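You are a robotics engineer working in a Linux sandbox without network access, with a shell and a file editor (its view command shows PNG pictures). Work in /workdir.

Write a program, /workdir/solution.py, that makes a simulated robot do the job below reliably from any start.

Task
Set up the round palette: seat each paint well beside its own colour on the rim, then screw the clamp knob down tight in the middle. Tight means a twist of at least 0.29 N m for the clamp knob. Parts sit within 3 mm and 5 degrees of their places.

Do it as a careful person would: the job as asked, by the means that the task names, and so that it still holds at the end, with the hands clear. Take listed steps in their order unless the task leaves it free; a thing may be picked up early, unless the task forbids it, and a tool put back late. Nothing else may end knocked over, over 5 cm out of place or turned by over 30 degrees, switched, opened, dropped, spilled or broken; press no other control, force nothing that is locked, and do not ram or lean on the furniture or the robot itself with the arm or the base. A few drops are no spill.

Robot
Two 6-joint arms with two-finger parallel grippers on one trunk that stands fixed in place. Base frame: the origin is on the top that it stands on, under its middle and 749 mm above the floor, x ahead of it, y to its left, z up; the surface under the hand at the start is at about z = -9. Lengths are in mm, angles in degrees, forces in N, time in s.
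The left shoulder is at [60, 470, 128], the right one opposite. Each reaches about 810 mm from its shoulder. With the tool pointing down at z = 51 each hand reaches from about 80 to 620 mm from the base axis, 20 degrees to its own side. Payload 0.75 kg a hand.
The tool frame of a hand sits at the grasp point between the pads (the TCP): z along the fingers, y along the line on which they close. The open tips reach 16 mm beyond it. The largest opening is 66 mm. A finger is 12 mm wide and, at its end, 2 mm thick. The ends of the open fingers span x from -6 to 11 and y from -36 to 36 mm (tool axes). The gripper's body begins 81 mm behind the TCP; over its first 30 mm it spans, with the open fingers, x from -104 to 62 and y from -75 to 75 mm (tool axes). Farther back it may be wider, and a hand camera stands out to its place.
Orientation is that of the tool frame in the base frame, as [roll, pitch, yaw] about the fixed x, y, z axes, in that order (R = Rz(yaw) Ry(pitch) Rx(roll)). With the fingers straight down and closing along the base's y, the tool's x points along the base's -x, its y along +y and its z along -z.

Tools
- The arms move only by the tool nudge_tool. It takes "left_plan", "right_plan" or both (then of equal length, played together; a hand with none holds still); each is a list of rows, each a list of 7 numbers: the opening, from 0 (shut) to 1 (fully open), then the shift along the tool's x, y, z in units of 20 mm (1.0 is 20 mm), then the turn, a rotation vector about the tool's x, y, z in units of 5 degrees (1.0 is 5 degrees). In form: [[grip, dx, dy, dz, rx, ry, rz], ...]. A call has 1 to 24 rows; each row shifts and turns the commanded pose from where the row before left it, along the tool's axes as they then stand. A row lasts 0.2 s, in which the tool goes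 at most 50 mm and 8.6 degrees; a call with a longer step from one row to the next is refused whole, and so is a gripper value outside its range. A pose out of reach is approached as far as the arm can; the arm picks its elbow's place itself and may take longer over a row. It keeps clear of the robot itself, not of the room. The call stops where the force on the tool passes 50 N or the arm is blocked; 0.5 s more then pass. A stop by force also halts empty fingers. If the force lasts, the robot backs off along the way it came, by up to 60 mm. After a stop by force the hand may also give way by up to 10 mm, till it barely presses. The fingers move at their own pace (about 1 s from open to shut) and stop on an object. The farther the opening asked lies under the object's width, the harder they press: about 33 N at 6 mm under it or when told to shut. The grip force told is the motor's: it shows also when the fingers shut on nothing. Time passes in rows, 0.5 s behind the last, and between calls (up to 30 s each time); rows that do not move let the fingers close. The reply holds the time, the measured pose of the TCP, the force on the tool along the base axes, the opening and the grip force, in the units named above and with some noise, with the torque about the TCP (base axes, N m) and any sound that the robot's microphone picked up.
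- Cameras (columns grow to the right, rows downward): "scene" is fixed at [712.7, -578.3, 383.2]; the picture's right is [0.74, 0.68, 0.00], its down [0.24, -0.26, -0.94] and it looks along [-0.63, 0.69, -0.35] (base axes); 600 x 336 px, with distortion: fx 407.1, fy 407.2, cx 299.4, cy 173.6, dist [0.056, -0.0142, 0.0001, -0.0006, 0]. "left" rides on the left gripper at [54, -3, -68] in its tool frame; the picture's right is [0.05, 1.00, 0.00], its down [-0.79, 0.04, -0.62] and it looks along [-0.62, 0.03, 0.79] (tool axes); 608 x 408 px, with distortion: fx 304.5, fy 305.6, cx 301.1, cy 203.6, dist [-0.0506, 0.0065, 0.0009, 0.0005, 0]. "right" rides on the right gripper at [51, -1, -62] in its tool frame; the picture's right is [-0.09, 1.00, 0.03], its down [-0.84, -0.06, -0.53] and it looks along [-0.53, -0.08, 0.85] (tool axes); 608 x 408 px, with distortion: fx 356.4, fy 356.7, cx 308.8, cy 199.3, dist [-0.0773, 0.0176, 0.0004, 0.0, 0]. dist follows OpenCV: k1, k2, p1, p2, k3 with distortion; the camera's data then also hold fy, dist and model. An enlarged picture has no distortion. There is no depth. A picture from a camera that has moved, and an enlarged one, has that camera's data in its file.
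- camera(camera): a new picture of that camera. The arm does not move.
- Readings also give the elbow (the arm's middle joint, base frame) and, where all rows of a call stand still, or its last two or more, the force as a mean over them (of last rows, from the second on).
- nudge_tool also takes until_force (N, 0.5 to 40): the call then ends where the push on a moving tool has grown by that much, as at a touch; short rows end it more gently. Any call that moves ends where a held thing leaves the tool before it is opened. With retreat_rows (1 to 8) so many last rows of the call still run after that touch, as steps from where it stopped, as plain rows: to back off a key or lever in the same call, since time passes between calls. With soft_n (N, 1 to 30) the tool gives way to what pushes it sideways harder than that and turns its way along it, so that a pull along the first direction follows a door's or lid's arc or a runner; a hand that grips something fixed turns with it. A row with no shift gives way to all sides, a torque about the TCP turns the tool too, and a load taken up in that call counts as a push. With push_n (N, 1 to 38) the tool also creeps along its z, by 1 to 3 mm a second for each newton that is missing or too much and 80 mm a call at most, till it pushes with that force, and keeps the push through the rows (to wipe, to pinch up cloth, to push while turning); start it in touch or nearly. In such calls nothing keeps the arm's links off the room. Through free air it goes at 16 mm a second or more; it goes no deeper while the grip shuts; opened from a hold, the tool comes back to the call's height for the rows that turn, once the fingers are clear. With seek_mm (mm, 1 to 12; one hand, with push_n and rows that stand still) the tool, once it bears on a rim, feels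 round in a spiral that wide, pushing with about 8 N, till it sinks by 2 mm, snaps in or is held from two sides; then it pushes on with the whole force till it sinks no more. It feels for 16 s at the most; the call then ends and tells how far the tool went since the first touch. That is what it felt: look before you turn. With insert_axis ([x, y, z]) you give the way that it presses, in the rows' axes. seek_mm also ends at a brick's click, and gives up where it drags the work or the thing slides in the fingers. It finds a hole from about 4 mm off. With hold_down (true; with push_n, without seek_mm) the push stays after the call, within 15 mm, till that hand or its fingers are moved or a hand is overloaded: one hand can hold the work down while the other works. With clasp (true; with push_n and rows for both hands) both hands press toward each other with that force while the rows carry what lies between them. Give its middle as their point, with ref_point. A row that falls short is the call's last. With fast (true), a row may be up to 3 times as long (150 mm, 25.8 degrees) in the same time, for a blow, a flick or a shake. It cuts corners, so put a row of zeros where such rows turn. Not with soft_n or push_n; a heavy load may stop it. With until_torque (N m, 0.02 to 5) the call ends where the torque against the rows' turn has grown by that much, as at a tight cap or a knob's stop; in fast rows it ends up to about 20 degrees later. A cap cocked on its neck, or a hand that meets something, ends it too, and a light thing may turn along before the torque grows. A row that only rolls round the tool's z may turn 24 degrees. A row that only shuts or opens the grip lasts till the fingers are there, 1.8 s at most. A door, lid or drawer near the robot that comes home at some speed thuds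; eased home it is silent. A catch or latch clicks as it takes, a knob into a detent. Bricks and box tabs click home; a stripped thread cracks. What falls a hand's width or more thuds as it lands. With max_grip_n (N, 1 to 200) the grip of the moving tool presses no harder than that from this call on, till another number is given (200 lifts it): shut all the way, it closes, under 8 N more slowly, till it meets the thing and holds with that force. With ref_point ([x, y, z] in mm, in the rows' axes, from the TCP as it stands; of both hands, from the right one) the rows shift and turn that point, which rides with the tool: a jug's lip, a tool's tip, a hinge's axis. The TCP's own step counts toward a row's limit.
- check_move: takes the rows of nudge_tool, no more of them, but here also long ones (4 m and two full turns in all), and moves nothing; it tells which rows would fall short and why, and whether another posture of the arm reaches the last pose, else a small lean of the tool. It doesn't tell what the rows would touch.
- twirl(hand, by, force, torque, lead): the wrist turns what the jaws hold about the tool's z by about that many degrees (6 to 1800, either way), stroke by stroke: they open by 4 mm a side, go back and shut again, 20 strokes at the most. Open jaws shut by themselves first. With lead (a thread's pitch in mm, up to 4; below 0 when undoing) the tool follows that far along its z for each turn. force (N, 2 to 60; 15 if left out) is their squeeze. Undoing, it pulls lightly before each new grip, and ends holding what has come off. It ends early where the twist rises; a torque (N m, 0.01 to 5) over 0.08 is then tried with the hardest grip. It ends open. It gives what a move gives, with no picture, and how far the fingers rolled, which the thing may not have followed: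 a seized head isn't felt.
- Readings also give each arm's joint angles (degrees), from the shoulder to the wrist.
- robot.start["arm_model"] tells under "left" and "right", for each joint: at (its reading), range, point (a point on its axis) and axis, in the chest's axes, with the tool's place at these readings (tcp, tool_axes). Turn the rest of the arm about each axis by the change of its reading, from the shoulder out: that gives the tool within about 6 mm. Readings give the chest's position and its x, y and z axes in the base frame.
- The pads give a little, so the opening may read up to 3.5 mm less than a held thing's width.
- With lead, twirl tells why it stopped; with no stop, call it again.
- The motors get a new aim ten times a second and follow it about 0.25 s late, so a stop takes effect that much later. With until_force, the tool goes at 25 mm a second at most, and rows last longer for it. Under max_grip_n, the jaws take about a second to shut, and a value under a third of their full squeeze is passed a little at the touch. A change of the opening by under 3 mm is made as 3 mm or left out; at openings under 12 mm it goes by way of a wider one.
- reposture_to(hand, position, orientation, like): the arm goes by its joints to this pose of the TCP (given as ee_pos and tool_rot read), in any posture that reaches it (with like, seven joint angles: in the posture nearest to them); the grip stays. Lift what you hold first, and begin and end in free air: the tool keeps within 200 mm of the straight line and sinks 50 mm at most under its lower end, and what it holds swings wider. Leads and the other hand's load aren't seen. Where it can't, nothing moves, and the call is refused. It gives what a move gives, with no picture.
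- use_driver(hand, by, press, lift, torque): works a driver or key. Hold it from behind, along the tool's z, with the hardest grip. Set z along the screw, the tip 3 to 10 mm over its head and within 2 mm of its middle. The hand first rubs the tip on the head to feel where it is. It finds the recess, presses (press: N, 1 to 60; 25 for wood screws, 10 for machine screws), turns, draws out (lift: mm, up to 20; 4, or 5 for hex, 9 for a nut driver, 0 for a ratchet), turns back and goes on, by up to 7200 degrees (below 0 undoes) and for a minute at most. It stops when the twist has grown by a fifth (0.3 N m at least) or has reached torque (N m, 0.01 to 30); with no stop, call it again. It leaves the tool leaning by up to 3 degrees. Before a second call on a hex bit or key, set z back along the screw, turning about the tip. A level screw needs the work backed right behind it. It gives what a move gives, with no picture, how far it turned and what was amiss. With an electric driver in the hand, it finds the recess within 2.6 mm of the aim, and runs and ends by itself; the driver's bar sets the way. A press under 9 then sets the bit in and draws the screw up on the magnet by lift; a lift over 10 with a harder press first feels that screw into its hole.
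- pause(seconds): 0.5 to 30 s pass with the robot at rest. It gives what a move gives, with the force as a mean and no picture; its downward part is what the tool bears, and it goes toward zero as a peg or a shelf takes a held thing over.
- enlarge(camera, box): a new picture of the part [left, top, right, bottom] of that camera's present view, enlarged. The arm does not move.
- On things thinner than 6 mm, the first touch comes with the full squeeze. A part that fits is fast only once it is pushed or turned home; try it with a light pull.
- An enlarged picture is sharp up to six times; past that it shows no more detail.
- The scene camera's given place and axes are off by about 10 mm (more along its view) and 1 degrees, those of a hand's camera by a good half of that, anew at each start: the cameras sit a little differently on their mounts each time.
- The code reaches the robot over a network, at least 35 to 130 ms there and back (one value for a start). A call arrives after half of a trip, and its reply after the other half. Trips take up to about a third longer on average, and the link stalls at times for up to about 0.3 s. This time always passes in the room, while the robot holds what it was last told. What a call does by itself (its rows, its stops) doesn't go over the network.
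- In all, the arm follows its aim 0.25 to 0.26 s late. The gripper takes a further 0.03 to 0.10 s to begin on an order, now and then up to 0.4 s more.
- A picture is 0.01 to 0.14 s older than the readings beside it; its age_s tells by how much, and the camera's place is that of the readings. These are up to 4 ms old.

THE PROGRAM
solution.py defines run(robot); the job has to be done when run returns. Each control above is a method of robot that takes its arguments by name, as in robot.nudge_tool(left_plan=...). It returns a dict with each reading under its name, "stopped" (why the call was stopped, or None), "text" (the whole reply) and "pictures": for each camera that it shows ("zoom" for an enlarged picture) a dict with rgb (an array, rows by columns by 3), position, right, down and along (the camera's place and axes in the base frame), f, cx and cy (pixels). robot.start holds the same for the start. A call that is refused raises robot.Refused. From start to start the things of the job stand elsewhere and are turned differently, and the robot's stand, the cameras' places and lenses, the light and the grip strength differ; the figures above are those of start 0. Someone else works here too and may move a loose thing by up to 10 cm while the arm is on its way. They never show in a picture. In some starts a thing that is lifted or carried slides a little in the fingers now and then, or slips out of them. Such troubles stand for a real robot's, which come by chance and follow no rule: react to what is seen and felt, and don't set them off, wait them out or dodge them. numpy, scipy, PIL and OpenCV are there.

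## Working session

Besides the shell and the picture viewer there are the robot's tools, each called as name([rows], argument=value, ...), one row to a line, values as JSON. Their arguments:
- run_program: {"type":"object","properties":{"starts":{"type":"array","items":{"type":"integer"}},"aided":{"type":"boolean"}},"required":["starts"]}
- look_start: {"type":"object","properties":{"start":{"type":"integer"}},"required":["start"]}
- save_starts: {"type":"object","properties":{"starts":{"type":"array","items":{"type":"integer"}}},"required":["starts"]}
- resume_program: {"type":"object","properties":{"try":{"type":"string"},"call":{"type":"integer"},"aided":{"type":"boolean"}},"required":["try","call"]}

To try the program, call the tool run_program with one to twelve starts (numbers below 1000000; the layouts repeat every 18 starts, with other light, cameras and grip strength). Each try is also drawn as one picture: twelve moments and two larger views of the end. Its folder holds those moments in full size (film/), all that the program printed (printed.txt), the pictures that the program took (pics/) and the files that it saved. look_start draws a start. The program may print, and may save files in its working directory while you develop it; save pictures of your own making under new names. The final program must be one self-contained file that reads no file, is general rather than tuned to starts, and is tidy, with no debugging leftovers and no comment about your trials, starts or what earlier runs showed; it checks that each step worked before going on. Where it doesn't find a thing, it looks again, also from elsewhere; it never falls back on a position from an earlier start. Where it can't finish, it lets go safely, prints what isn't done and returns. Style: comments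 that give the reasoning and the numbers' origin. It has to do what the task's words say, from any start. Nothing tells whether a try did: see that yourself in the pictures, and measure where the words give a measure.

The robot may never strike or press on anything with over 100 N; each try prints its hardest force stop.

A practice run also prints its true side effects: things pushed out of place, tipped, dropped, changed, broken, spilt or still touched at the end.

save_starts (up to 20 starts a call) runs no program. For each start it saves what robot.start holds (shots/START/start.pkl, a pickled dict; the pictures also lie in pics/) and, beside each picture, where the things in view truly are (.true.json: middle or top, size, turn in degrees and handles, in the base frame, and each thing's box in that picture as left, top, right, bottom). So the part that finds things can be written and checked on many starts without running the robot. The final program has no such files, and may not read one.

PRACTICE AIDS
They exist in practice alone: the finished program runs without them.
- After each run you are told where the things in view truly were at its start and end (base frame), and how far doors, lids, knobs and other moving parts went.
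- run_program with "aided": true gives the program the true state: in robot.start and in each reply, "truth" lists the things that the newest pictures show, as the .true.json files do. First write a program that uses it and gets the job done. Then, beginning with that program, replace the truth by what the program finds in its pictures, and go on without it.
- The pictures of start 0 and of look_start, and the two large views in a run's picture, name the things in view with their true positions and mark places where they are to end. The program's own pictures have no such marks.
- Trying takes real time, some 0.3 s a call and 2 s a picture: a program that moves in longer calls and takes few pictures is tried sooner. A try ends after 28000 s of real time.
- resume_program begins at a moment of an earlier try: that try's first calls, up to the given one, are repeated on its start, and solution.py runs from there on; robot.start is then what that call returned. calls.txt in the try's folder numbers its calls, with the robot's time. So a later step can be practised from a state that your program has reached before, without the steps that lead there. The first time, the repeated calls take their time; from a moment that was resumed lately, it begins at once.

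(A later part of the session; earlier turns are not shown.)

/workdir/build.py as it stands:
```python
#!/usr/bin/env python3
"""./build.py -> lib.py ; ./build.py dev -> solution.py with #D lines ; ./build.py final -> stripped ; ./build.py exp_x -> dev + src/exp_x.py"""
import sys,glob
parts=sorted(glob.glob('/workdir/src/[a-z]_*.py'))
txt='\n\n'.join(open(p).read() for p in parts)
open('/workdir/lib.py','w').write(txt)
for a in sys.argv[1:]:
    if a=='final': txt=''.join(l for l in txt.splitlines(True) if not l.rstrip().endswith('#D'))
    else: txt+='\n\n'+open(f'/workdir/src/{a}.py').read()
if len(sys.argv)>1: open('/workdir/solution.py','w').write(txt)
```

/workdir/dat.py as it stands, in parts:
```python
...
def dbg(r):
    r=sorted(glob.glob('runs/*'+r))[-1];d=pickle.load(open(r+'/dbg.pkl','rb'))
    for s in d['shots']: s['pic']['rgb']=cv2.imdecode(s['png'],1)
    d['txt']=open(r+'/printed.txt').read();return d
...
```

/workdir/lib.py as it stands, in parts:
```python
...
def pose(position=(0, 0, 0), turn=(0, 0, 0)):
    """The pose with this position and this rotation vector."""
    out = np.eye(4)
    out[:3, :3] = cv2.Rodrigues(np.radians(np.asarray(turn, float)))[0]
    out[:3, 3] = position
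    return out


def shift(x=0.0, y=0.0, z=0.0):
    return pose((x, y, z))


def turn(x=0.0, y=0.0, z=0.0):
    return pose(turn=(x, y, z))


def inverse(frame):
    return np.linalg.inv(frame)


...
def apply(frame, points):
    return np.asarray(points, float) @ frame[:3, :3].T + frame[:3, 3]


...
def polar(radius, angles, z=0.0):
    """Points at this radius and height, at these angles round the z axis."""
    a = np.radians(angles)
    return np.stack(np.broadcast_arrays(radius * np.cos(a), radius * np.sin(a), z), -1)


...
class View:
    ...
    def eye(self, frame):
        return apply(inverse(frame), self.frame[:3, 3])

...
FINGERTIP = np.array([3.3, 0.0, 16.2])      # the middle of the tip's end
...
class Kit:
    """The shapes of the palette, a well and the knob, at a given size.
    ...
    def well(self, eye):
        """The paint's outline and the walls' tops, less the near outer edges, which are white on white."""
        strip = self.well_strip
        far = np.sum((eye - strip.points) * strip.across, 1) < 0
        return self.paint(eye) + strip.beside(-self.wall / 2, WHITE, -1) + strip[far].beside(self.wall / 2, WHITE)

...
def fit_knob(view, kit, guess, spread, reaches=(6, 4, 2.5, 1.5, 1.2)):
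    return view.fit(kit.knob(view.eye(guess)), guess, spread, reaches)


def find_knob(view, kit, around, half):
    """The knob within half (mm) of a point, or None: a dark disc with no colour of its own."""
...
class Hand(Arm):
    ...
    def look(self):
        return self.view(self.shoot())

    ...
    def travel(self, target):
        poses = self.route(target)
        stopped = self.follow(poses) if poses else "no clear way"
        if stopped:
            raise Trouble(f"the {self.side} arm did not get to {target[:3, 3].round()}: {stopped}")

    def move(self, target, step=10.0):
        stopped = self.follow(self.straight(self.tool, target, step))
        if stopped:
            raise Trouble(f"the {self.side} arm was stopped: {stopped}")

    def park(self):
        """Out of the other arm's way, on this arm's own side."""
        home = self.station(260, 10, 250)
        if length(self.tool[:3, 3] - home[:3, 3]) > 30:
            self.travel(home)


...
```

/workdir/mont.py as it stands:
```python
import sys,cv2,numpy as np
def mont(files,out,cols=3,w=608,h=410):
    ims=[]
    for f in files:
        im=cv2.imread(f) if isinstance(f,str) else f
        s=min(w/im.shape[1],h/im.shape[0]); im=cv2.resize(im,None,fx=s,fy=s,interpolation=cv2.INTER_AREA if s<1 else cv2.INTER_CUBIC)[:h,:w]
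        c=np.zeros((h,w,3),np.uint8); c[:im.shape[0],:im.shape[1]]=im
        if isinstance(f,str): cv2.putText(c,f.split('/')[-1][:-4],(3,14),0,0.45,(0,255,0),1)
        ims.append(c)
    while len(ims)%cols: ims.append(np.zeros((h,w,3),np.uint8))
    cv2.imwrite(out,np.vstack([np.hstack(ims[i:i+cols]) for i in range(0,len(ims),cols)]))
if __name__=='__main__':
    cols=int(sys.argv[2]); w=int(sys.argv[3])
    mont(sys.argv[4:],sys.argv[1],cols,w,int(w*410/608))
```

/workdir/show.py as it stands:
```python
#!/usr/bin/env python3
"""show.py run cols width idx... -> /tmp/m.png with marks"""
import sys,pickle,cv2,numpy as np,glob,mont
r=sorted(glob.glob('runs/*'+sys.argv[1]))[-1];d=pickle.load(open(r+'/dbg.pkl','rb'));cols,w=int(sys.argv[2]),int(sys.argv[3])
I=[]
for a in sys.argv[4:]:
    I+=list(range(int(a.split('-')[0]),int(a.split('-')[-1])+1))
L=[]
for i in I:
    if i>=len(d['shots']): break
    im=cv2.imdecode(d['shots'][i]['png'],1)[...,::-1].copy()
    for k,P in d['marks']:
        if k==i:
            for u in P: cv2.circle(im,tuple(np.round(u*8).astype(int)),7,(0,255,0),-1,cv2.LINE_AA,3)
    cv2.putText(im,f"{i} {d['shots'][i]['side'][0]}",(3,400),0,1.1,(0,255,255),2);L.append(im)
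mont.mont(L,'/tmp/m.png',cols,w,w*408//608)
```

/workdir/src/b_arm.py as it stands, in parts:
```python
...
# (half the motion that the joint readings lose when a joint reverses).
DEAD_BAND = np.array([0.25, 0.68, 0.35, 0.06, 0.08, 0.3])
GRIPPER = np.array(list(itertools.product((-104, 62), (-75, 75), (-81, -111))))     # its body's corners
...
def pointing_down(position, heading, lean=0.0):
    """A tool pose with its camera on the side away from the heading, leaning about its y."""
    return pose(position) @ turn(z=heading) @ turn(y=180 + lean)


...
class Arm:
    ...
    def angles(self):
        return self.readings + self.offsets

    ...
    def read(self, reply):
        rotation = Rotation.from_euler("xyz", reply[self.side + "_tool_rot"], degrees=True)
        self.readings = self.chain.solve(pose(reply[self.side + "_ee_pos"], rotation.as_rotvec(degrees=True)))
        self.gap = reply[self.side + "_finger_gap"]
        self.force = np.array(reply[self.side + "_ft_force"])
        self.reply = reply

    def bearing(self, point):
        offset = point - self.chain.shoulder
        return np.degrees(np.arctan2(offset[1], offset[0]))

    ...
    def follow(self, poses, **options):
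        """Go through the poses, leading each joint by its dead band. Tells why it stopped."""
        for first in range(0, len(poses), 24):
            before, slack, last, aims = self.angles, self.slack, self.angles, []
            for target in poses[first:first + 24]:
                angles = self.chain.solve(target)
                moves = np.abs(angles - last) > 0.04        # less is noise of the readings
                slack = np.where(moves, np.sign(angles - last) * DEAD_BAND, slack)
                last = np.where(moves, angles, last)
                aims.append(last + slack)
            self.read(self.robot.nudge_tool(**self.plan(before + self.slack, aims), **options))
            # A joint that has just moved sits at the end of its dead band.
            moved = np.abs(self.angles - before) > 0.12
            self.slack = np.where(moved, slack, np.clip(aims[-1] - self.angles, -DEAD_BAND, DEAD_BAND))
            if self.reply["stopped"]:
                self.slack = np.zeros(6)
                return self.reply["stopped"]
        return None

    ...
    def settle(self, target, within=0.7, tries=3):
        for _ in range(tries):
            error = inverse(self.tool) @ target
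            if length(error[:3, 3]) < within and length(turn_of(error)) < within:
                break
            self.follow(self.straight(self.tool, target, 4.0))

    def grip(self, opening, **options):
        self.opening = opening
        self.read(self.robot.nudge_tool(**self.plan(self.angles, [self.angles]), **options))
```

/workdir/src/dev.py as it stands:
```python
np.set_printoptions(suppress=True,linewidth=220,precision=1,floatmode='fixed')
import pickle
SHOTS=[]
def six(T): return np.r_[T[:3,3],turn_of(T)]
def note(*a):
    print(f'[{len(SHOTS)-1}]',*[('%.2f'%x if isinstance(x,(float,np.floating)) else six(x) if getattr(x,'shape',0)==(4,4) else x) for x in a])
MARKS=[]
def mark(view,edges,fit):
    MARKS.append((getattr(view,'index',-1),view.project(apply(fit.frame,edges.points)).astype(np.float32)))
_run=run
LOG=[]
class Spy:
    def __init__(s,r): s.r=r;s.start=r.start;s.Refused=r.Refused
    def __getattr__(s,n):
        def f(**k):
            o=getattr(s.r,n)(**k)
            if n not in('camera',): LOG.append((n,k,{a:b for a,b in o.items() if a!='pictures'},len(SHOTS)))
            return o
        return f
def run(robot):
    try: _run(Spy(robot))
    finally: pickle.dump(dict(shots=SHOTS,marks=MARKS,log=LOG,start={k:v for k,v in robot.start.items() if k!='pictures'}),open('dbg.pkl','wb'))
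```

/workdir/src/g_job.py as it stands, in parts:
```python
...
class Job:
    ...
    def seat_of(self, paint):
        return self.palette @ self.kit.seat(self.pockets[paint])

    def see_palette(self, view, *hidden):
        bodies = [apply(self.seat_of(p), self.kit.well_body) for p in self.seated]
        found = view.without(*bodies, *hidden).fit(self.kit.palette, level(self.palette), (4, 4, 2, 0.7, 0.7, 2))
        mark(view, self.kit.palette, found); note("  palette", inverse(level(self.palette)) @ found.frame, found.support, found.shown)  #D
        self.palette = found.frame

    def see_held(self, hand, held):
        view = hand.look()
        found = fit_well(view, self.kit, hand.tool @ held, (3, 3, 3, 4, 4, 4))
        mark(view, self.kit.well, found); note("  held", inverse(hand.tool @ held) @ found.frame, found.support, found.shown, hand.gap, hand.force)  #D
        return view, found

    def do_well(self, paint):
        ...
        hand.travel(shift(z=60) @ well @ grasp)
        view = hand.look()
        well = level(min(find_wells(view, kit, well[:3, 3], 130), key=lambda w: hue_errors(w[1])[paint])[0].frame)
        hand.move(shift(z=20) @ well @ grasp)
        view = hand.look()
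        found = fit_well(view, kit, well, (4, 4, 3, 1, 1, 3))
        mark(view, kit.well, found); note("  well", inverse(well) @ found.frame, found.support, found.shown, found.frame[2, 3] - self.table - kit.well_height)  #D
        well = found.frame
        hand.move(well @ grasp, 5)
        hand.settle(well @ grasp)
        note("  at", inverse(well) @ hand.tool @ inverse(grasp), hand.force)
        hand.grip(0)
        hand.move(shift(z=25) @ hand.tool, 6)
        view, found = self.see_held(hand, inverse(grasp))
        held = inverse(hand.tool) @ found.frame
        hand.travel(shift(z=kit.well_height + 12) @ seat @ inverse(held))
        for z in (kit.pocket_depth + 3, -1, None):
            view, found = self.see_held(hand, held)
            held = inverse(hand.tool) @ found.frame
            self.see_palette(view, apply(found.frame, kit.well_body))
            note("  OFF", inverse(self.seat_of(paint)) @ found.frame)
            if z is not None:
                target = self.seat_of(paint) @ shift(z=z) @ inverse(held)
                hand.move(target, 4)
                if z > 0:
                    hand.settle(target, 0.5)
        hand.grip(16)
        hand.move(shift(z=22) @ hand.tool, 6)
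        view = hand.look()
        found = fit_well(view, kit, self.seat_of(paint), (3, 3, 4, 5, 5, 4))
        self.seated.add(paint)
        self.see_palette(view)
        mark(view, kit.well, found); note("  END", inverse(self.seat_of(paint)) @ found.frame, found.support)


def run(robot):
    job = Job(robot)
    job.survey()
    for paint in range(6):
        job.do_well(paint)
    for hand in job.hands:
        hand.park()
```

```bash
cd /workdir
python3 - <<'E'
s=open('/workdir/src/b_arm.py').read()
s=s.replace("            # A joint that has just moved","            MOVES.append((self.side, before, self.slack, slack, last, self.angles, len(aims), self.force, self.opening))  #D\n            # A joint that has just moved")
s=s.replace("[0.25, 0.68, 0.35, 0.06, 0.08, 0.3]","[0.27, 0.6, 0.42, 0.12, 0.12, 0.32]")
open('/workdir/src/b_arm.py','w').write(s)
s=open('/workdir/src/dev.py').read().replace("LOG=[]","LOG=[];MOVES=[]").replace("log=LOG","log=LOG,moves=MOVES");open('/workdir/src/dev.py','w').write(s)
s=open('/workdir/src/g_job.py').read()
s=s.replace("kit.well, found)","kit.well(view.eye(found.frame)), found)")
s=s.replace("hand.tool @ held, (3, 3, 3, 4, 4, 4))","hand.tool @ held, (2, 0.3, 2, 0.5, 3, 2), inverse(held) @ pose(FINGERTIP))")
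s=s.replace('''        hand.move(well @ grasp, 5)
        hand.settle(well @ grasp)
''','''        hand.move(shift(z=4) @ well @ grasp, 5)
        hand.move(well @ grasp, 5)
''')
a=s.index("        hand.travel(shift(z=kit.well_height + 12) @ seat");b=s.index("        hand.grip(16)")
s=s[:a]+'''        heel = shift(kit.corners[1, 0], 0, -kit.well_height)

        def dipped(out, up, tilt):
            return self.seat_of(paint) @ shift(out, 0, kit.pocket_depth + up) @ heel @ turn(y=-tilt) @ inverse(heel)

        def check(*a):
            nonlocal held
            view, found = self.see_held(hand, held)
            held = inverse(hand.tool) @ found.frame
            self.see_palette(view, apply(found.frame, kit.well_body))
            note("  OFF", a, inverse(dipped(*a) @ heel) @ found.frame @ heel)

        hand.travel(dipped(4, 28, 10) @ inverse(held))
        check(4, 28, 10)
        for a in ((4, 11, 10), (4, 2, 10), (-2, 2, 10), (0, -kit.pocket_depth - 1, 0)):
            hand.move(dipped(*a) @ inverse(held), 3)
            check(*a)
'''+s[b:]
s=s.replace('''

def run(robot):''','''
    def do_knob(self):
        kit = self.kit
        top = self.palette @ shift(z=kit.stud_top)
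        hand = self.hands[int(self.knob[1, 3] < 0)]
        self.hands[1 - self.hands.index(hand)].park()

        def over(frame, z):
            return pointing_down(frame[:3, 3] + [0, 0, z + kit.flange_height + 5 + FINGERTIP[2]], hand.bearing(frame[:3, 3]))

        hand.opening = 50
        hand.travel(over(self.knob, 65))
        knob = find_knob(hand.look(), kit, self.knob[:3, 3] * [1, 1, 0] + [0, 0, self.table + 4], 130).frame
        hand.move(over(knob, 25))
        view = hand.look()
        found = fit_knob(view, kit, knob, (5, 5, 4, 0.5, 0.5, 0.1))
        mark(view, kit.knob(view.eye(found.frame)), found); note("knob", inverse(knob) @ found.frame, found.support, found.shown, found.frame[2, 3] - self.table)
        knob = found.frame
        hand.move(over(knob, 4), 5)
        hand.move(over(knob, 0), 5)
        hand.grip(0)
        held = inverse(hand.tool) @ knob
        hand.move(over(knob, 30), 6)
        hand.travel(over(top, 20))
        for z in (6, 2, None):
            view = hand.look()
            found = fit_knob(view, kit, hand.tool @ held, (2, 2, 1, 1, 1, 0.1), (4, 2.5, 1.5, 1.2))
            held = inverse(hand.tool) @ found.frame
            mark(view, kit.knob(view.eye(found.frame)), found); note("held knob", held[:3, 3], found.support, found.shown, hand.gap)
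            self.see_palette(view, apply(found.frame, polar(kit.flange_radius, range(0, 360, 20))))
            top = self.palette @ shift(z=kit.stud_top)
            note("  OFF", found.frame[:3, 3] - top[:3, 3])
            if z:
                hand.move(pose(top[:3, 3] + [0, 0, z] - found.frame[:3, 3]) @ hand.tool, 4)

        def tell(name):
            note(name, (hand.tool @ held)[:3, 3] - top[:3, 3], hand.angles[5], hand.gap, hand.force, hand.reply[hand.side + "_wrist_torque"], hand.reply["stopped"], {k: v for k, v in hand.reply.items() if not k.startswith(("left", "right", "chest", "text", "truth", "pict", "stop"))}, [l for l in hand.reply["text"].splitlines() if not l.startswith(("left_", "right_", "chest", "time"))])

        hand.grip(0, push_n=6, seek_mm=4)
        tell("seek")
        hand.look()
        for by in (360, 1800, 1800, 360):
            hand.read(self.robot.twirl(hand=hand.side, by=by, force=25, torque=0.4, lead=1.25))
            tell("twirl")
            self.see_palette(hand.look())
        hand.slack = np.zeros(6)
        hand.grip(50)
        hand.move(shift(z=50) @ hand.tool)
        hand.look()


def run(robot):''').replace("        job.do_well(paint)\n","        job.do_well(paint)\n    job.do_knob()\n")
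open('/workdir/src/g_job.py','w').write(s)
E
./build.py dev
```

```text
(no output)
```

run_program(starts=[0], aided=true)

```text
start 0: the program ran to its end; ended at 494 s after 245 calls; force stops 0; side effects: none; picture: runs/012_start0/film.png
truly, at the start (base frame, mm): round palette middle [266.0, 30.0, 15.0], turned -66.0 degrees; scarlet paint well middle [229.0, -157.0, 8.0], turned -90.0 degrees; gamboge paint well middle [318.0, -206.0, 8.0], turned 156.0 degrees; lemon yellow paint well middle [501.0, -93.0, 2.0], turned -92.0 degrees; phthalo blue paint well middle [206.0, 241.0, 8.0], turned 118.0 degrees; ultramarine paint well middle [260.0, 355.0, 8.0], turned 80.0 degrees; permanent rose paint well middle [353.0, 254.0, 8.0], turned 9.0 degrees; clamp knob middle [224.0, -239.0, 9.0], turned 128.0 degrees; knob tray middle [307.0, -181.0, -2.0], turned -78.0 degrees; well tray middle [266.0, 299.0, -2.0], turned -77.0 degrees
truly, at the end (base frame, mm): round palette middle [264.0, 24.0, 15.0], turned -69.0 degrees; scarlet paint well middle [306.0, 17.0, 18.0], turned -99.0 degrees; gamboge paint well middle [280.0, -16.0, 18.0], turned -159.0 degrees; lemon yellow paint well middle [238.0, -9.0, 18.0], turned 141.0 degrees; phthalo blue paint well middle [221.0, 30.0, 18.0], turned 81.0 degrees; ultramarine paint well middle [249.0, 63.0, 18.0], turned 22.0 degrees; permanent rose paint well middle [291.0, 58.0, 18.0], turned -39.0 degrees; clamp knob middle [264.0, 24.0, 47.0], turned -2.0 degrees; well tray middle [266.0, 299.0, -2.0], turned -77.0 degrees; knob tray middle [307.0, -181.0, -2.0], turned -78.0 degrees
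.79 0.10
[70]   OFF (4, 2, 10) [-0.2  0.3 -1.2  0.2 -0.0  0.3]
[71]   held [-0.0 -0.0 -0.1 -0.2  0.0 -0.1] 0.99 0.48 2.60 [-3.8  8.0 -0.6]
[71]   palette [ 0.3  0.1 -0.4 -0.2  0.1  0.2] 0.98 0.11
[71]   OFF (-2, 2, 10) [-0.1  0.8  1.4 -0.1 -0.1  0.0]
[72]   held [-0.0  0.0  0.2 -0.2  0.1 -0.0] 0.96 0.48 2.60 [ 4.8 -8.7 -0.5]
[72]   palette [-0.1 -0.2  0.3 -0.1  0.1  0.0] 0.94 0.08
[72]   OFF (0, np.float64(-9.386061161460065), 0) [ 0.8 -1.0  0.4 -0.4  0.0 -0.6]
[73]   palette [ 0.0  0.0 -0.2 -0.3  0.1 -0.0] 0.92 0.12
[73]   END [ 0.5 -0.5 -0.5 -0.4 -0.8 -0.6] 0.95
[75] knob [ 0.3  0.7 -0.3  0.3 -0.2 -0.0] 0.84 1.00 3.87
[76] held knob [-1.2  0.0 23.1] 0.97 0.75 27.40
[76]   palette [-1.2  0.4 -0.7 -0.4 -0.1 -0.0] 1.00 0.12
[76]   OFF [-0.4 -2.5 11.1]
[77] held knob [-1.1 -0.0 22.9] 0.87 0.74 27.40
[77]   palette [ 0.2  0.1 -0.1 -0.3 -0.1  0.0] 0.98 0.12
[77]   OFF [ 1.4  2.4 10.9]
[78] held knob [-1.2  0.0 23.1] 0.97 0.74 27.40
[78]   palette [-0.3 -0.3  0.4 -0.4 -0.1 -0.1] 0.98 0.11
[78]   OFF [ 0.6  0.3 -1.8]
[78] seek [-0.1 -2.5 -5.3] 3.42 27.40 [ -4.8 -23.6  12.5] [0.32, 0.12, 0.12] None {'time_s': 274.4, 'the right tool went since the first touch': [-0.8, -3.2, -0.3]} ["right joints allow a turn about the tool's z of: [170.0, -180.0]", 'the right tool went since the first touch: [-0.8, -3.2, -0.3]']
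[79] twirl [-1.2 -4.6 -4.8] 173.07 28.10 [-1.5 -0.4  0.7] [-0.2, -0.21, -0.02] the arm has no room for the strokes {'time_s': 307.0, 'fingers rolled': 153.0, 'strokes': 5} ['fingers rolled: 153.0', 'strokes: 5', 'stopped: the arm has no room for the strokes']
[80]   palette [-0.4 -3.0 -0.4  0.1 -0.3 -0.9] 0.80 0.13
[80] twirl [  0.3  -6.3 -16.5] 172.84 65.90 [-3.4 -9.2 -0.5] [0.06, -0.08, 0.1] None {'time_s': 373.6, 'fingers rolled': 3.0, 'strokes': 3} ['fingers rolled: 3.0', 'strokes: 3']
[81]   palette [2.3 0.1 0.7 0.4 0.5 0.3] 0.82 0.14
[81] twirl [ -0.6  -1.5 -17.3] 172.98 48.80 [-0.5 -1.1  2.0] [0.1, 0.08, 0.13] the arm has no room for the strokes {'time_s': 428.8, 'fingers rolled': 3.0, 'strokes': 3} ['fingers rolled: 3.0', 'strokes: 3', 'stopped: the arm has no room for the strokes']
[82]   palette [-0.0  0.2 -0.0  0.1  0.7  0.1] 0.77 0.11
[82] twirl [ -0.3   1.0 -18.5] 172.43 48.80 [-2.4 -6.0  0.0] [0.02, -0.21, 0.15] the arm has no room for the strokes {'time_s': 485.4, 'fingers rolled': 3.0, 'strokes': 3} ['fingers rolled: 3.0', 'strokes: 3', 'stopped: the arm has no room for the strokes']
[83]   palette [ 1.0 -1.6  0.3  0.4  1.1 -1.4] 0.83 0.09
```

```bash
cd /workdir && grep -E "==|OFF \((4, 2,|-2|0)|END| at " runs/012_start0/printed.txt
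```

```text
[19] == scarlet right 0
[21]   at [-0.7  0.1 -0.1 -0.2  0.2 -0.1] [0.8 2.2 2.7]
[25]   OFF (4, 2, 10) [-1.0 -0.7 -3.8 -0.3  0.6 -0.3]
[26]   OFF (-2, 2, 10) [ 1.2  1.2 -0.1  0.1 -0.5 -0.2]
[27]   OFF (0, np.float64(-9.386061161460065), 0) [-0.1 -1.1  5.2  0.4 -0.3 -0.0]
[28]   END [ 0.4  0.2 -0.6  0.2  0.0 -0.1] 0.97
[28] == gamboge right 0
[30]   at [-0.1 -0.4 -0.5  0.1  0.1  0.0] [-0.8  1.2  3.0]
[34]   OFF (4, 2, 10) [-0.2  1.0  0.2  0.4  0.1 -0.3]
[35]   OFF (-2, 2, 10) [ 1.1 -0.2 -0.4  0.1  0.1  0.1]
[36]   OFF (0, np.float64(-9.386061161460065), 0) [-0.9  0.1  1.0  0.2  0.0 -0.0]
[37]   END [-0.5 -0.1 -0.5  0.4  0.5  0.3] 0.97
[37] == lemon yellow right -12
[39]   at [-0.3  0.3 -1.2  0.3 -0.0  0.0] [12.9 10.2  0.2]
[43]   OFF (4, 2, 10) [ 0.6 -0.2  0.3 -0.5 -0.1 -0.0]
[44]   OFF (-2, 2, 10) [ 0.9  0.4 -1.0  0.0  0.1 -0.2]
[45]   OFF (0, np.float64(-9.386061161460065), 0) [-0.9  0.1  0.8  0.3  0.4 -0.1]
[46]   END [-1.0 -0.1 -0.2  0.4  0.1  0.0] 0.94
[46] == phthalo blue left 0
[48]   at [ 0.1  0.0 -0.2 -0.1 -0.2 -0.1] [ 0.6 -1.5  3.0]
[52]   OFF (4, 2, 10) [ 0.1  1.6  0.7  0.2  1.1 -1.1]
[53]   OFF (-2, 2, 10) [ 0.9  0.1 -0.3 -0.1 -0.6  0.7]
[54]   OFF (0, np.float64(-9.386061161460065), 0) [-0.3 -0.0  0.3  0.5 -0.8  0.1]
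[55]   END [-0.6 -0.2 -1.3 -0.1 -0.4  0.1] 0.97
[55] == ultramarine left 0
[57]   at [ 0.7  0.9 -0.7  0.1 -0.3 -0.1] [ 0.2 -0.1  2.7]
[61]   OFF (4, 2, 10) [-0.7  0.3  0.6  0.3  0.5  0.2]
[62]   OFF (-2, 2, 10) [ 0.8 -0.1 -0.3 -0.0 -0.2  0.0]
[63]   OFF (0, np.float64(-9.386061161460065), 0) [-0.4  0.1  0.3 -0.2 -0.1 -0.3]
[64]   END [-0.2 -0.0 -1.3  0.3 -0.1  0.1] 0.95
[64] == permanent rose left 0
[66]   at [ 0.3 -0.7 -0.2  0.0 -0.3 -0.2] [ 0.9 -0.2  3.9]
[70]   OFF (4, 2, 10) [-0.2  0.3 -1.2  0.2 -0.0  0.3]
[71]   OFF (-2, 2, 10) [-0.1  0.8  1.4 -0.1 -0.1  0.0]
[72]   OFF (0, np.float64(-9.386061161460065), 0) [ 0.8 -1.0  0.4 -0.4  0.0 -0.6]
[73]   END [ 0.5 -0.5 -0.5 -0.4 -0.8 -0.6] 0.95
```

```bash
cd /workdir; ./show.py 012_start0 4 400 75-82; python3 - <<'E'
from dat import *
d=dbg('012_start0')
for n,k,o,i in d['log'][-14:]:
    if 'truth' in o and 'right_ee_pos' in o: print(n,i,o['right_ee_pos'],o['right_tool_rot'],o['right_joint angles'],[(t['centre'],t['yaw'],t['tilt'],t['foot_top_z']) for t in o['truth'] if t['name']=='clamp knob'])
E
```

```text
nudge_tool 76 [225.7, -236.4, 51.3] [-178.1, 0.5, -124.7] [56.0, -2.9, 0.0, 129.7, -2.4, 52.8, 2.1] [([224.0, -238.0, 42.0], 128.0, 0, [30.0, 53.0])]
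nudge_tool 76 [264.8, 29.8, 71.7] [-176.8, -1.0, -113.2] [68.9, 42.5, 0.0, 54.7, -3.1, 84.0, 2.3] [([265.0, 27.0, 63.0], 140.0, 2, [51.0, 76.0])]
nudge_tool 77 [267.0, 35.1, 71.3] [-176.9, -0.5, -113.2] [68.9, 43.5, 0.0, 52.9, -3.1, 84.2, 2.3] [([267.0, 32.0, 63.0], 140.0, 1, [51.0, 75.0])]
nudge_tool 78 [265.9, 32.4, 59.2] [-176.9, -0.7, -113.1] [68.9, 43.4, 0.0, 55.5, -3.1, 82.0, 2.4] [([266.0, 29.0, 51.0], 140.0, 1, [39.0, 63.0])]
nudge_tool 79 [265.0, 29.1, 55.6] [-176.8, -0.2, -116.2] [68.8, 42.3, 0.0, 58.2, -3.2, 80.0, 5.5] [([265.0, 26.0, 48.0], 139.0, 0, [36.0, 59.0])]
twirl 80 [265.2, 29.1, 55.9] [178.0, 1.0, 73.5] [68.4, 42.6, 0.0, 57.5, -2.1, 80.6, 175.2] [([265.0, 26.0, 47.0], -10.0, 0, [36.0, 58.0])]
twirl 81 [267.0, 27.3, 44.0] [178.8, 1.5, 73.1] [67.9, 43.5, 0.0, 58.3, -1.3, 79.6, 175.0] [([265.0, 26.0, 47.0], -5.0, 0, [36.0, 58.0])]
twirl 82 [266.3, 31.8, 43.1] [179.7, 1.2, 72.7] [67.8, 44.4, 0.0, 56.8, -0.4, 80.0, 175.2] [([265.0, 25.0, 47.0], -2.0, 0, [36.0, 59.0])]
twirl 83 [267.3, 34.4, 41.5] [-178.9, 2.3, 72.6] [67.3, 46.3, 0.0, 53.5, 0.9, 82.5, 174.5] [([264.0, 24.0, 47.0], -3.0, 0, [36.0, 59.0])]
nudge_tool 84 [267.3, 33.2, 41.5] [-178.7, 2.6, 71.8] [67.2, 46.3, 0.0, 53.5, 1.1, 82.8, 175.2] [([264.0, 24.0, 47.0], -3.0, 0, [36.0, 58.0])]
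nudge_tool 84 [269.1, 32.5, 81.6] [-178.4, 3.6, 71.7] [66.9, 46.0, 0.0, 46.3, 1.3, 91.3, 175.2] [([264.0, 24.0, 47.0], -2.0, 0, [36.0, 58.0])]
nudge_tool 85 [312.7, -434.1, 248.0] [-178.8, 0.2, -172.0] [9.1, -19.6, 0.0, 106.4, -1.2, 93.2, 1.0] [([264.0, 24.0, 47.0], -2.0, 0, [36.0, 58.0])]
```

View /tmp/m.png

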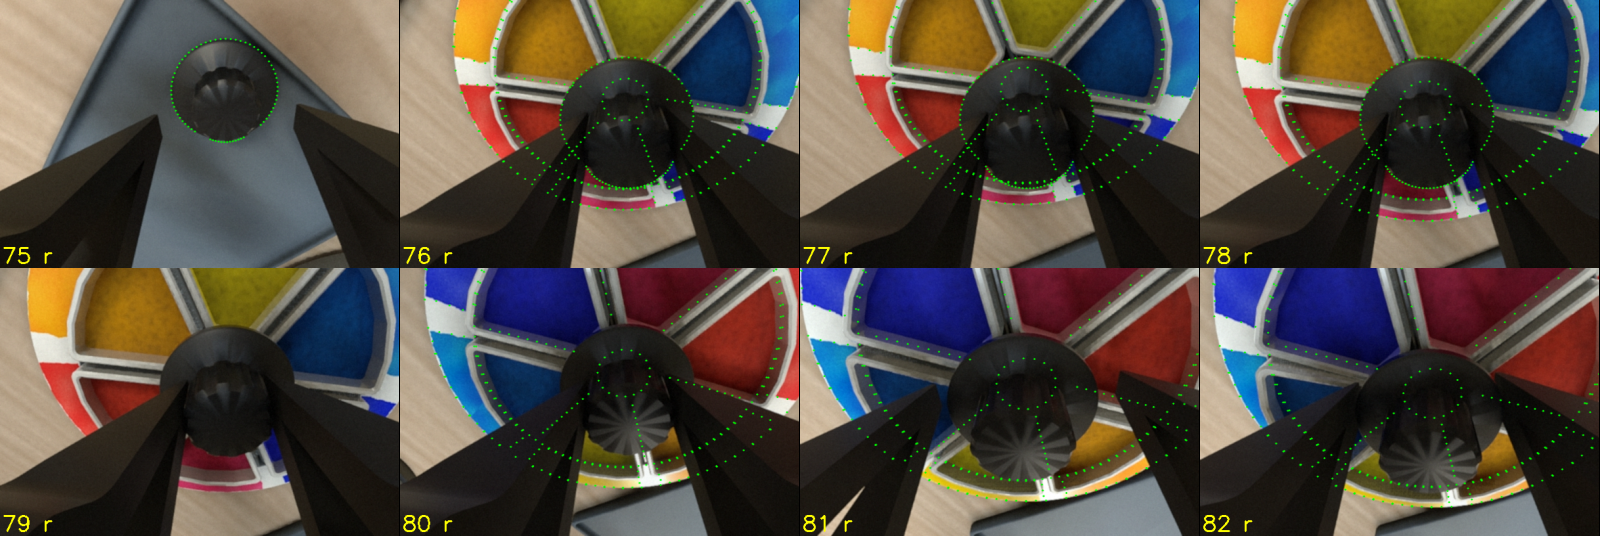

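```bash
cd /workdir && tail -18 runs/012_start0/calls.txt | head -8; cat > solution.py <<'E'
import numpy as np
def run(robot):
    print(list(robot.start))
    def tell(n,o,look=False):
        T=(robot.camera(camera='scene') if look else o).get('truth',[])
        print(n,o['time_s'],o['right_ee_pos'],o['right_joint angles'][6],o['right_finger_gap'],o['right_ft_force'],o['right_wrist_torque'][2],[(t['centre'],t['yaw']) for t in T if t['name'] in('clamp knob','round palette')],[l for l in o['text'].splitlines() if not l.startswith(('left','right','chest','time'))])
        return o
    N=lambda rows,**k:robot.nudge_tool(right_plan=rows,**k)
    def roll(g,a,step,dz=0,**k):
        n=int(np.ceil(abs(a)/step));return N([[g,0,0,dz/20/n,0,0,a/5/n]]*n,**k)
    o=tell('start',N([[0]*7]),True)
    for s in range(10):
        o=tell('turn',roll(0,150-o['right_joint angles'][6],13,1.0,until_torque=0.2))
        if o['stopped']: break
        N([[.62,0,0,0,0,0,0]])
        roll(.62,-300,23)
        o=tell('shut',N([[0]*7]))
    for s in range(6): tell('step',roll(0,1.5,1))
    tell('push',N([[0]*7]*3,push_n=18))
    for s in range(8): tell('step',roll(0,1.5,1))
    robot.camera(camera='right')
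E
```

```text
228 255.0 s camera
229 256.3 s nudge_tool
230 256.3 s camera
231 274.4 s nudge_tool
232 274.4 s camera
233 307.0 s twirl
234 307.1 s camera
235 373.6 s twirl
```

resume_program(try="012_start0", call=231, aided=true)

```text
start 0: the program ran to its end; ended at 424 s after 58 calls; force stops 0; side effects: wheel knob is still touched; picture: runs/013_start0/film.png
truly, at the start (base frame, mm): round palette middle [266.0, 30.0, 15.0], turned -66.0 degrees; scarlet paint well middle [229.0, -157.0, 8.0], turned -90.0 degrees; gamboge paint well middle [318.0, -206.0, 8.0], turned 156.0 degrees; lemon yellow paint well middle [501.0, -93.0, 2.0], turned -92.0 degrees; phthalo blue paint well middle [206.0, 241.0, 8.0], turned 118.0 degrees; ultramarine paint well middle [260.0, 355.0, 8.0], turned 80.0 degrees; permanent rose paint well middle [353.0, 254.0, 8.0], turned 9.0 degrees; clamp knob middle [224.0, -239.0, 9.0], turned 128.0 degrees; knob tray middle [307.0, -181.0, -2.0], turned -78.0 degrees; well tray middle [266.0, 299.0, -2.0], turned -77.0 degrees
truly, at the end (base frame, mm): round palette middle [256.0, 33.0, 15.0], turned -61.0 degrees; scarlet paint well middle [299.0, 33.0, 18.0], turned -91.0 degrees; gamboge paint well middle [277.0, -4.0, 18.0], turned -151.0 degrees; lemon yellow paint well middle [233.0, -4.0, 18.0], turned 149.0 degrees; phthalo blue paint well middle [213.0, 34.0, 18.0], turned 89.0 degrees; ultramarine paint well middle [235.0, 72.0, 18.0], turned 29.0 degrees; permanent rose paint well middle [278.0, 71.0, 18.0], turned -31.0 degrees; clamp knob middle [256.0, 33.0, 48.0], turned -95.0 degrees; knob tray middle [307.0, -181.0, -2.0], turned -78.0 degrees; well tray middle [266.0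, 299.0, -2.0], turned -77.0 degrees
 33.0, 48.0], -80.0)] []
turn 390.0 [256.5, 42.8, 54.1] 148.6 27.4 [3.1, 3.6, 5.3] 0.13 [([258.0, 35.0, 16.0], -61.0), ([258.0, 35.0, 47.0], -19.0)] []
shut 395.3 [259.2, 39.5, 54.3] -150.3 27.4 [0.5, -3.1, 7.2] -0.08 [([257.0, 34.0, 15.0], -61.0), ([257.0, 34.0, 48.0], -76.0)] []
turn 403.4 [255.9, 40.8, 53.5] 149.1 27.4 [0.4, -3.1, 6.6] 0.1 [([257.0, 34.0, 15.0], -61.0), ([257.0, 34.0, 47.0], -16.0)] []
shut 409.0 [258.8, 39.2, 54.6] -150.0 27.4 [-2.8, -10.0, 7.8] -0.09 [([256.0, 33.0, 15.0], -61.0), ([256.0, 34.0, 48.0], -75.0)] []
step 410.0 [258.8, 39.1, 54.6] -149.6 27.4 [-2.5, -9.8, 8.1] 0.14 [([256.0, 33.0, 15.0], -61.0), ([256.0, 34.0, 48.0], -76.0)] []
step 410.9 [258.9, 39.1, 54.6] -147.9 27.4 [1.7, 1.7, 10.8] 0.11 [([256.0, 33.0, 15.0], -61.0), ([256.0, 34.0, 48.0], -78.0)] []
step 411.9 [259.1, 38.9, 54.6] -146.2 27.4 [2.6, 4.8, 10.1] 0.09 [([256.0, 33.0, 15.0], -61.0), ([256.0, 34.0, 48.0], -79.0)] []
step 412.9 [259.1, 38.9, 54.6] -145.0 27.4 [-0.7, -6.9, 8.7] 0.13 [([256.0, 33.0, 15.0], -61.0), ([256.0, 34.0, 48.0], -80.0)] []
step 413.8 [259.1, 38.8, 54.6] -143.5 27.4 [0.4, -3.9, 9.5] 0.12 [([256.0, 33.0, 15.0], -61.0), ([256.0, 34.0, 48.0], -82.0)] []
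step 414.8 [259.2, 38.7, 54.6] -142.1 27.4 [-2.1, -11.8, 8.4] 0.14 [([256.0, 33.0, 15.0], -61.0), ([256.0, 34.0, 48.0], -83.0)] []
push 415.9 [259.2, 38.7, 54.6] -142.0 27.4 [0.4, -3.5, 21.0] 0.08 [([256.0, 33.0, 15.0], -61.0), ([256.0, 34.0, 48.0], -83.0)] []
step 416.9 [259.5, 38.6, 54.6] -140.7 27.4 [-0.3, -2.6, 22.0] 0.12 [([256.0, 33.0, 15.0], -61.0), ([256.0, 34.0, 48.0], -85.0)] []
step 417.9 [259.6, 38.5, 54.6] -139.1 27.4 [0.0, -2.9, 22.9] 0.14 [([256.0, 33.0, 15.0], -61.0), ([256.0, 34.0, 48.0], -86.0)] []
step 418.8 [259.6, 38.4, 54.6] -137.6 27.4 [-4.5, -14.2, 20.4] 0.19 [([256.0, 33.0, 15.0], -61.0), ([256.0, 34.0, 48.0], -88.0)] []
step 419.8 [259.7, 38.4, 54.6] -136.0 27.4 [-3.8, -15.0, 18.9] 0.16 [([256.0, 33.0, 15.0], -61.0), ([256.0, 34.0, 48.0], -89.0)] []
step 420.7 [259.5, 38.1, 54.5] -134.4 27.4 [-5.2, -13.4, 18.7] 0.16 [([256.0, 33.0, 15.0], -61.0), ([256.0, 33.0, 48.0], -91.0)] []
step 421.7 [259.5, 38.1, 54.5] -132.7 27.4 [-2.6, -7.3, 21.9] 0.15 [([256.0, 33.0, 15.0], -61.0), ([256.0, 33.0, 48.0], -92.0)] []
step 422.6 [259.6, 38.0, 54.5] -131.5 27.4 [-4.0, -16.9, 17.9] 0.16 [([256.0, 33.0, 15.0], -61.0), ([256.0, 33.0, 48.0], -94.0)] []
step 423.6 [259.6, 37.9, 54.5] -129.7 27.4 [-0.8, -4.1, 22.1] 0.13 [([256.0, 33.0, 15.0], -61.0), ([256.0, 33.0, 48.0], -95.0)] []
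```

```bash
cd /workdir && head -16 runs/013_start0/printed.txt | cut -c1-420
```

```text
['stopped', 'text', 'time_s', 'left_ee_pos', 'left_tool_rot', 'left_ft_force', 'left_mean force', 'left_wrist_torque', 'left_finger_gap', 'left_grasp_force', 'left_joint angles', 'left_elbow', 'right_ee_pos', 'right_tool_rot', 'right_ft_force', 'right_mean force', 'right_wrist_torque', 'right_finger_gap', 'right_grasp_force', 'right_joint angles', 'right_elbow', "right joints allow a turn about the tool's z of", 'the
start 275.2 [265.1, 28.9, 55.7] 5.5 27.4 [-5.9, -23.7, 11.4] 0.13 [([265.0, 26.0, 15.0], -67.0), ([265.0, 26.0, 48.0], 138.0)] []
turn 278.2 [265.2, 29.2, 54.8] 149.6 27.4 [-0.6, -13.5, 13.6] 0.1 [([265.0, 26.0, 15.0], -67.0), ([265.0, 26.0, 47.0], -5.0)] []
shut 283.5 [268.0, 33.8, 54.8] -149.6 27.4 [0.7, -8.6, 9.2] -0.08 [([266.0, 28.0, 15.0], -67.0), ([266.0, 28.0, 48.0], -60.0)] []
turn 291.6 [265.3, 36.8, 53.9] 149.3 27.4 [3.0, -1.9, 8.8] 0.12 [([266.0, 30.0, 15.0], -65.0), ([266.0, 30.0, 47.0], 0.0)] []
shut 297.9 [267.7, 36.3, 54.8] -149.9 27.4 [1.5, -6.9, 8.1] -0.03 [([265.0, 30.0, 15.0], -65.0), ([265.0, 30.0, 48.0], -62.0)] []
turn 306.1 [263.8, 38.7, 54.2] 149.4 27.4 [4.5, 2.2, 7.8] 0.09 [([265.0, 32.0, 15.0], -64.0), ([265.0, 31.0, 47.0], -1.0)] []
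shut 312.4 [266.2, 37.7, 54.9] -149.9 27.4 [2.3, -3.6, 7.0] -0.08 [([264.0, 32.0, 15.0], -64.0), ([264.0, 32.0, 48.0], -64.0)] []
turn 320.2 [262.6, 38.9, 54.0] 149.1 27.4 [4.5, 3.5, 7.4] 0.16 [([264.0, 32.0, 15.0], -64.0), ([264.0, 32.0, 47.0], -4.0)] []
shut 326.5 [265.4, 37.5, 54.8] -149.8 27.0 [3.4, 0.7, 7.8] -0.05 [([263.0, 31.0, 15.0], -64.0), ([262.0, 32.0, 48.0], -72.0)] []
turn 334.3 [261.5, 40.7, 54.0] 148.9 27.0 [3.7, 1.9, 5.5] 0.15 [([263.0, 33.0, 16.0], -62.0), ([263.0, 33.0, 47.0], -11.0)] []
shut 340.6 [263.4, 37.3, 54.6] -150.3 27.4 [0.7, -3.6, 7.4] -0.1 [([261.0, 32.0, 15.0], -63.0), ([261.0, 32.0, 48.0], -67.0)] []
turn 348.8 [260.8, 38.9, 53.7] 149.0 27.4 [3.4, -1.8, 8.2] 0.11 [([262.0, 33.0, 15.0], -62.0), ([261.0, 33.0, 47.0], -7.0)] []
shut 355.1 [262.6, 38.8, 54.4] -149.8 27.8 [2.0, 0.1, 8.4] -0.13 [([260.0, 33.0, 15.0], -62.0), ([260.0, 33.0, 48.0], -79.0)] []
turn 363.6 [259.1, 40.3, 53.9] 148.7 27.8 [3.1, 0.3, 6.7] 0.15 [([260.0, 33.0, 15.0], -62.0), ([260.0, 33.0, 47.0], -18.0)] []
shut 368.9 [261.4, 38.2, 54.3] -150.1 27.4 [0.2, -7.4, 7.6] -0.09 [([259.0, 33.0, 15.0], -62.0), ([259.0, 33.0, 48.0], -77.0)] []
```

```bash
cd /workdir && cat > solution.py <<'E'
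import numpy as np
def run(robot):
    def tell(n,o,look=False):
        T=(robot.camera(camera='scene') if look else o).get('truth',[])
        print(n,o['right_ee_pos'],o['right_joint angles'][6],o['right_finger_gap'],o['right_ft_force'][2],o['right_wrist_torque'][2],*[(*map(int,t['centre']),int(t['yaw'])) for t in T if t['name'] in('clamp knob','round palette')],*[l for l in o['text'].splitlines() if not l.startswith(('left','right','chest','time'))])
        return o
    N=lambda rows,**k:robot.nudge_tool(right_plan=rows,**k)
    def roll(g,a,step,dz=0,**k):
        n=int(np.ceil(abs(a)/step));return N([[g,0,0,dz/20/n,0,0,a/5/n]]*n,**k)
    N([[.7,0,0,-.1,0,0,0]]*7)
    o=tell('start',N([[0]*7]),True)
    for s in range(12):
        o=tell('turn',roll(0,150-o['right_joint angles'][6],13,1.0,until_torque=0.2))
        if o['stopped']: break
        N([[.62,0,0,0,0,0,0]])
        roll(.62,-300,23)
        o=tell('shut',N([[0]*7]))
    for s in range(5): tell('step',roll(0,1.5,1))
    tell('push',N([[0]*7]*3,push_n=18))
    for s in range(8): tell('step',roll(0,1.5,1))
    robot.camera(camera='right')
E
```

```text
(no output)
```

resume_program(try="012_start0", call=231, aided=true)

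```text
start 0: the program ran to its end; ended at 420 s after 59 calls; force stops 0; side effects: wheel knob is still touched; picture: runs/014_start0/film.png
truly, at the start (base frame, mm): round palette middle [266.0, 30.0, 15.0], turned -66.0 degrees; scarlet paint well middle [229.0, -157.0, 8.0], turned -90.0 degrees; gamboge paint well middle [318.0, -206.0, 8.0], turned 156.0 degrees; lemon yellow paint well middle [501.0, -93.0, 2.0], turned -92.0 degrees; phthalo blue paint well middle [206.0, 241.0, 8.0], turned 118.0 degrees; ultramarine paint well middle [260.0, 355.0, 8.0], turned 80.0 degrees; permanent rose paint well middle [353.0, 254.0, 8.0], turned 9.0 degrees; clamp knob middle [224.0, -239.0, 9.0], turned 128.0 degrees; knob tray middle [307.0, -181.0, -2.0], turned -78.0 degrees; well tray middle [266.0, 299.0, -2.0], turned -77.0 degrees
truly, at the end (base frame, mm): round palette middle [248.0, 35.0, 15.0], turned -81.0 degrees; scarlet paint well middle [288.0, 20.0, 18.0], turned -111.0 degrees; gamboge paint well middle [254.0, -7.0, 18.0], turned -171.0 degrees; lemon yellow paint well middle [214.0, 9.0, 18.0], turned 129.0 degrees; phthalo blue paint well middle [207.0, 51.0, 18.0], turned 69.0 degrees; ultramarine paint well middle [241.0, 78.0, 18.0], turned 10.0 degrees; permanent rose paint well middle [282.0, 62.0, 18.0], turned -51.0 degrees; clamp knob middle [248.0, 35.0, 40.0], turned 85.0 degrees; knob tray middle [307.0, -181.0, -2.0], turned -78.0 degrees; well tray middle [266.0, 299.0, -2.0], turned -77.0 degrees
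(261, 31, 15, -62) (261, 31, 46, -101)
shut [260.5, 33.1, 53.9] -150.3 27.4 4.4 -0.06 (261, 31, 15, -62) (261, 31, 46, 25)
turn [261.6, 33.8, 53.0] 149.1 27.4 0.0 0.16 (261, 32, 15, -61) (261, 32, 45, 86)
shut [259.1, 33.2, 53.4] -150.0 27.8 0.1 -0.13 (261, 32, 15, -61) (261, 32, 45, 180)
turn [247.9, 37.7, 52.2] 149.1 27.8 2.6 0.17 (247, 37, 15, -75) (247, 37, 44, -120)
shut [247.9, 41.1, 52.8] -150.0 27.4 -0.4 -0.09 (247, 37, 15, -75) (247, 37, 44, -119)
turn [247.1, 40.9, 52.1] 149.1 27.4 0.1 0.11 (248, 37, 15, -75) (247, 37, 43, -58)
shut [249.0, 41.1, 53.1] -150.0 27.4 0.4 0.0 (248, 36, 15, -75) (248, 36, 43, -58)
turn [246.9, 40.6, 52.3] 148.9 27.4 -0.1 0.12 (248, 35, 15, -76) (248, 35, 42, 3)
shut [248.9, 39.6, 53.0] -150.1 27.8 0.0 -0.11 (248, 35, 15, -76) (248, 35, 42, 3)
turn [247.3, 40.1, 52.0] 148.9 27.4 -0.2 0.11 (248, 35, 15, -76) (248, 35, 41, 63)
shut [249.3, 39.7, 53.0] -150.0 27.8 -0.4 -0.07 (248, 35, 15, -76) (248, 35, 41, 64)
turn [247.4, 39.9, 52.4] 149.1 27.4 -1.1 0.17 (248, 35, 15, -77) (248, 35, 40, 124)
shut [249.2, 39.0, 52.1] -150.1 27.8 2.2 -0.02 (248, 35, 15, -77) (248, 35, 40, 124)
turn [250.2, 39.3, 51.7] -130.9 27.4 2.5 -0.45 (248, 35, 15, -81) (248, 35, 40, 101) stopped in row 3 (right hand): the torque grew by the amount asked; the commanded pose is now the measured one
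step [250.1, 39.3, 51.7] -131.0 27.4 -0.2 0.19 (248, 35, 15, -81) (248, 35, 40, 101)
step [250.1, 39.2, 51.7] -129.5 27.4 2.5 0.3 (248, 35, 15, -81) (248, 35, 40, 100)
step [250.1, 39.2, 51.7] -128.0 27.4 -0.8 0.28 (248, 35, 15, -81) (248, 35, 40, 98)
step [250.1, 39.1, 51.7] -126.5 27.4 -0.6 0.15 (248, 35, 15, -81) (248, 35, 40, 97)
step [250.1, 39.0, 51.7] -125.3 27.4 3.6 0.24 (248, 35, 15, -81) (248, 35, 40, 96)
push [250.0, 38.8, 51.6] -124.7 27.4 15.1 0.01 (248, 35, 15, -81) (248, 35, 40, 95)
step [250.1, 38.8, 51.6] -123.9 27.4 10.7 0.32 (248, 35, 15, -81) (248, 35, 40, 94)
step [250.1, 38.8, 51.6] -122.4 27.4 12.2 0.24 (248, 35, 15, -81) (248, 35, 40, 93)
step [250.0, 38.7, 51.6] -120.9 27.4 11.5 0.22 (248, 35, 15, -81) (248, 35, 40, 92)
step [250.1, 38.7, 51.6] -119.3 27.4 12.0 0.46 (248, 35, 15, -81) (248, 35, 40, 90)
step [250.1, 38.6, 51.5] -118.0 27.4 11.7 0.22 (248, 35, 15, -81) (248, 35, 40, 89)
step [250.2, 38.6, 51.5] -116.6 27.4 10.0 0.41 (248, 35, 15, -81) (248, 35, 40, 88)
step [250.3, 38.5, 51.5] -115.0 27.4 10.3 0.29 (248, 35, 15, -81) (248, 35, 40, 86)
step [250.3, 38.5, 51.4] -113.4 27.4 10.1 0.36 (248, 35, 15, -81) (248, 35, 40, 85)
```

```bash
cd /workdir
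tail -18 runs/014_start0/calls.txt | head -5; cat > solution.py <<'E'
import numpy as np
def run(robot):
    N=lambda rows,**k:robot.nudge_tool(right_plan=rows,**k)
    o=N([[0]*7]*6,push_n=25);q0=o['right_joint angles'][6];print(o['text'])
    for s in range(30):
        o=N([[0,0,0,0,0,0,.5]]*2+[[0]*7]*3);T=o['truth']
        t=[o['right_wrist_torque'][2]]+[robot.pause(seconds=.5)['right_wrist_torque'][2] for k in range(2)]
        print(o['right_ee_pos'],round(o['right_joint angles'][6]-q0,1),round(5*(s+1)+q0-o['right_joint angles'][6],1),o['right_finger_gap'],o['right_ft_force'][2],t,*[(int(t['yaw'])) for t in T if t['name'] in('clamp knob','round palette')],*[l for l in o['text'].splitlines() if not l.startswith(('left','right','chest','time'))])
E
```

```text
273 403.8 s nudge_tool
274 404.8 s nudge_tool
275 406.0 s nudge_tool
276 406.9 s nudge_tool
277 407.9 s nudge_tool
```

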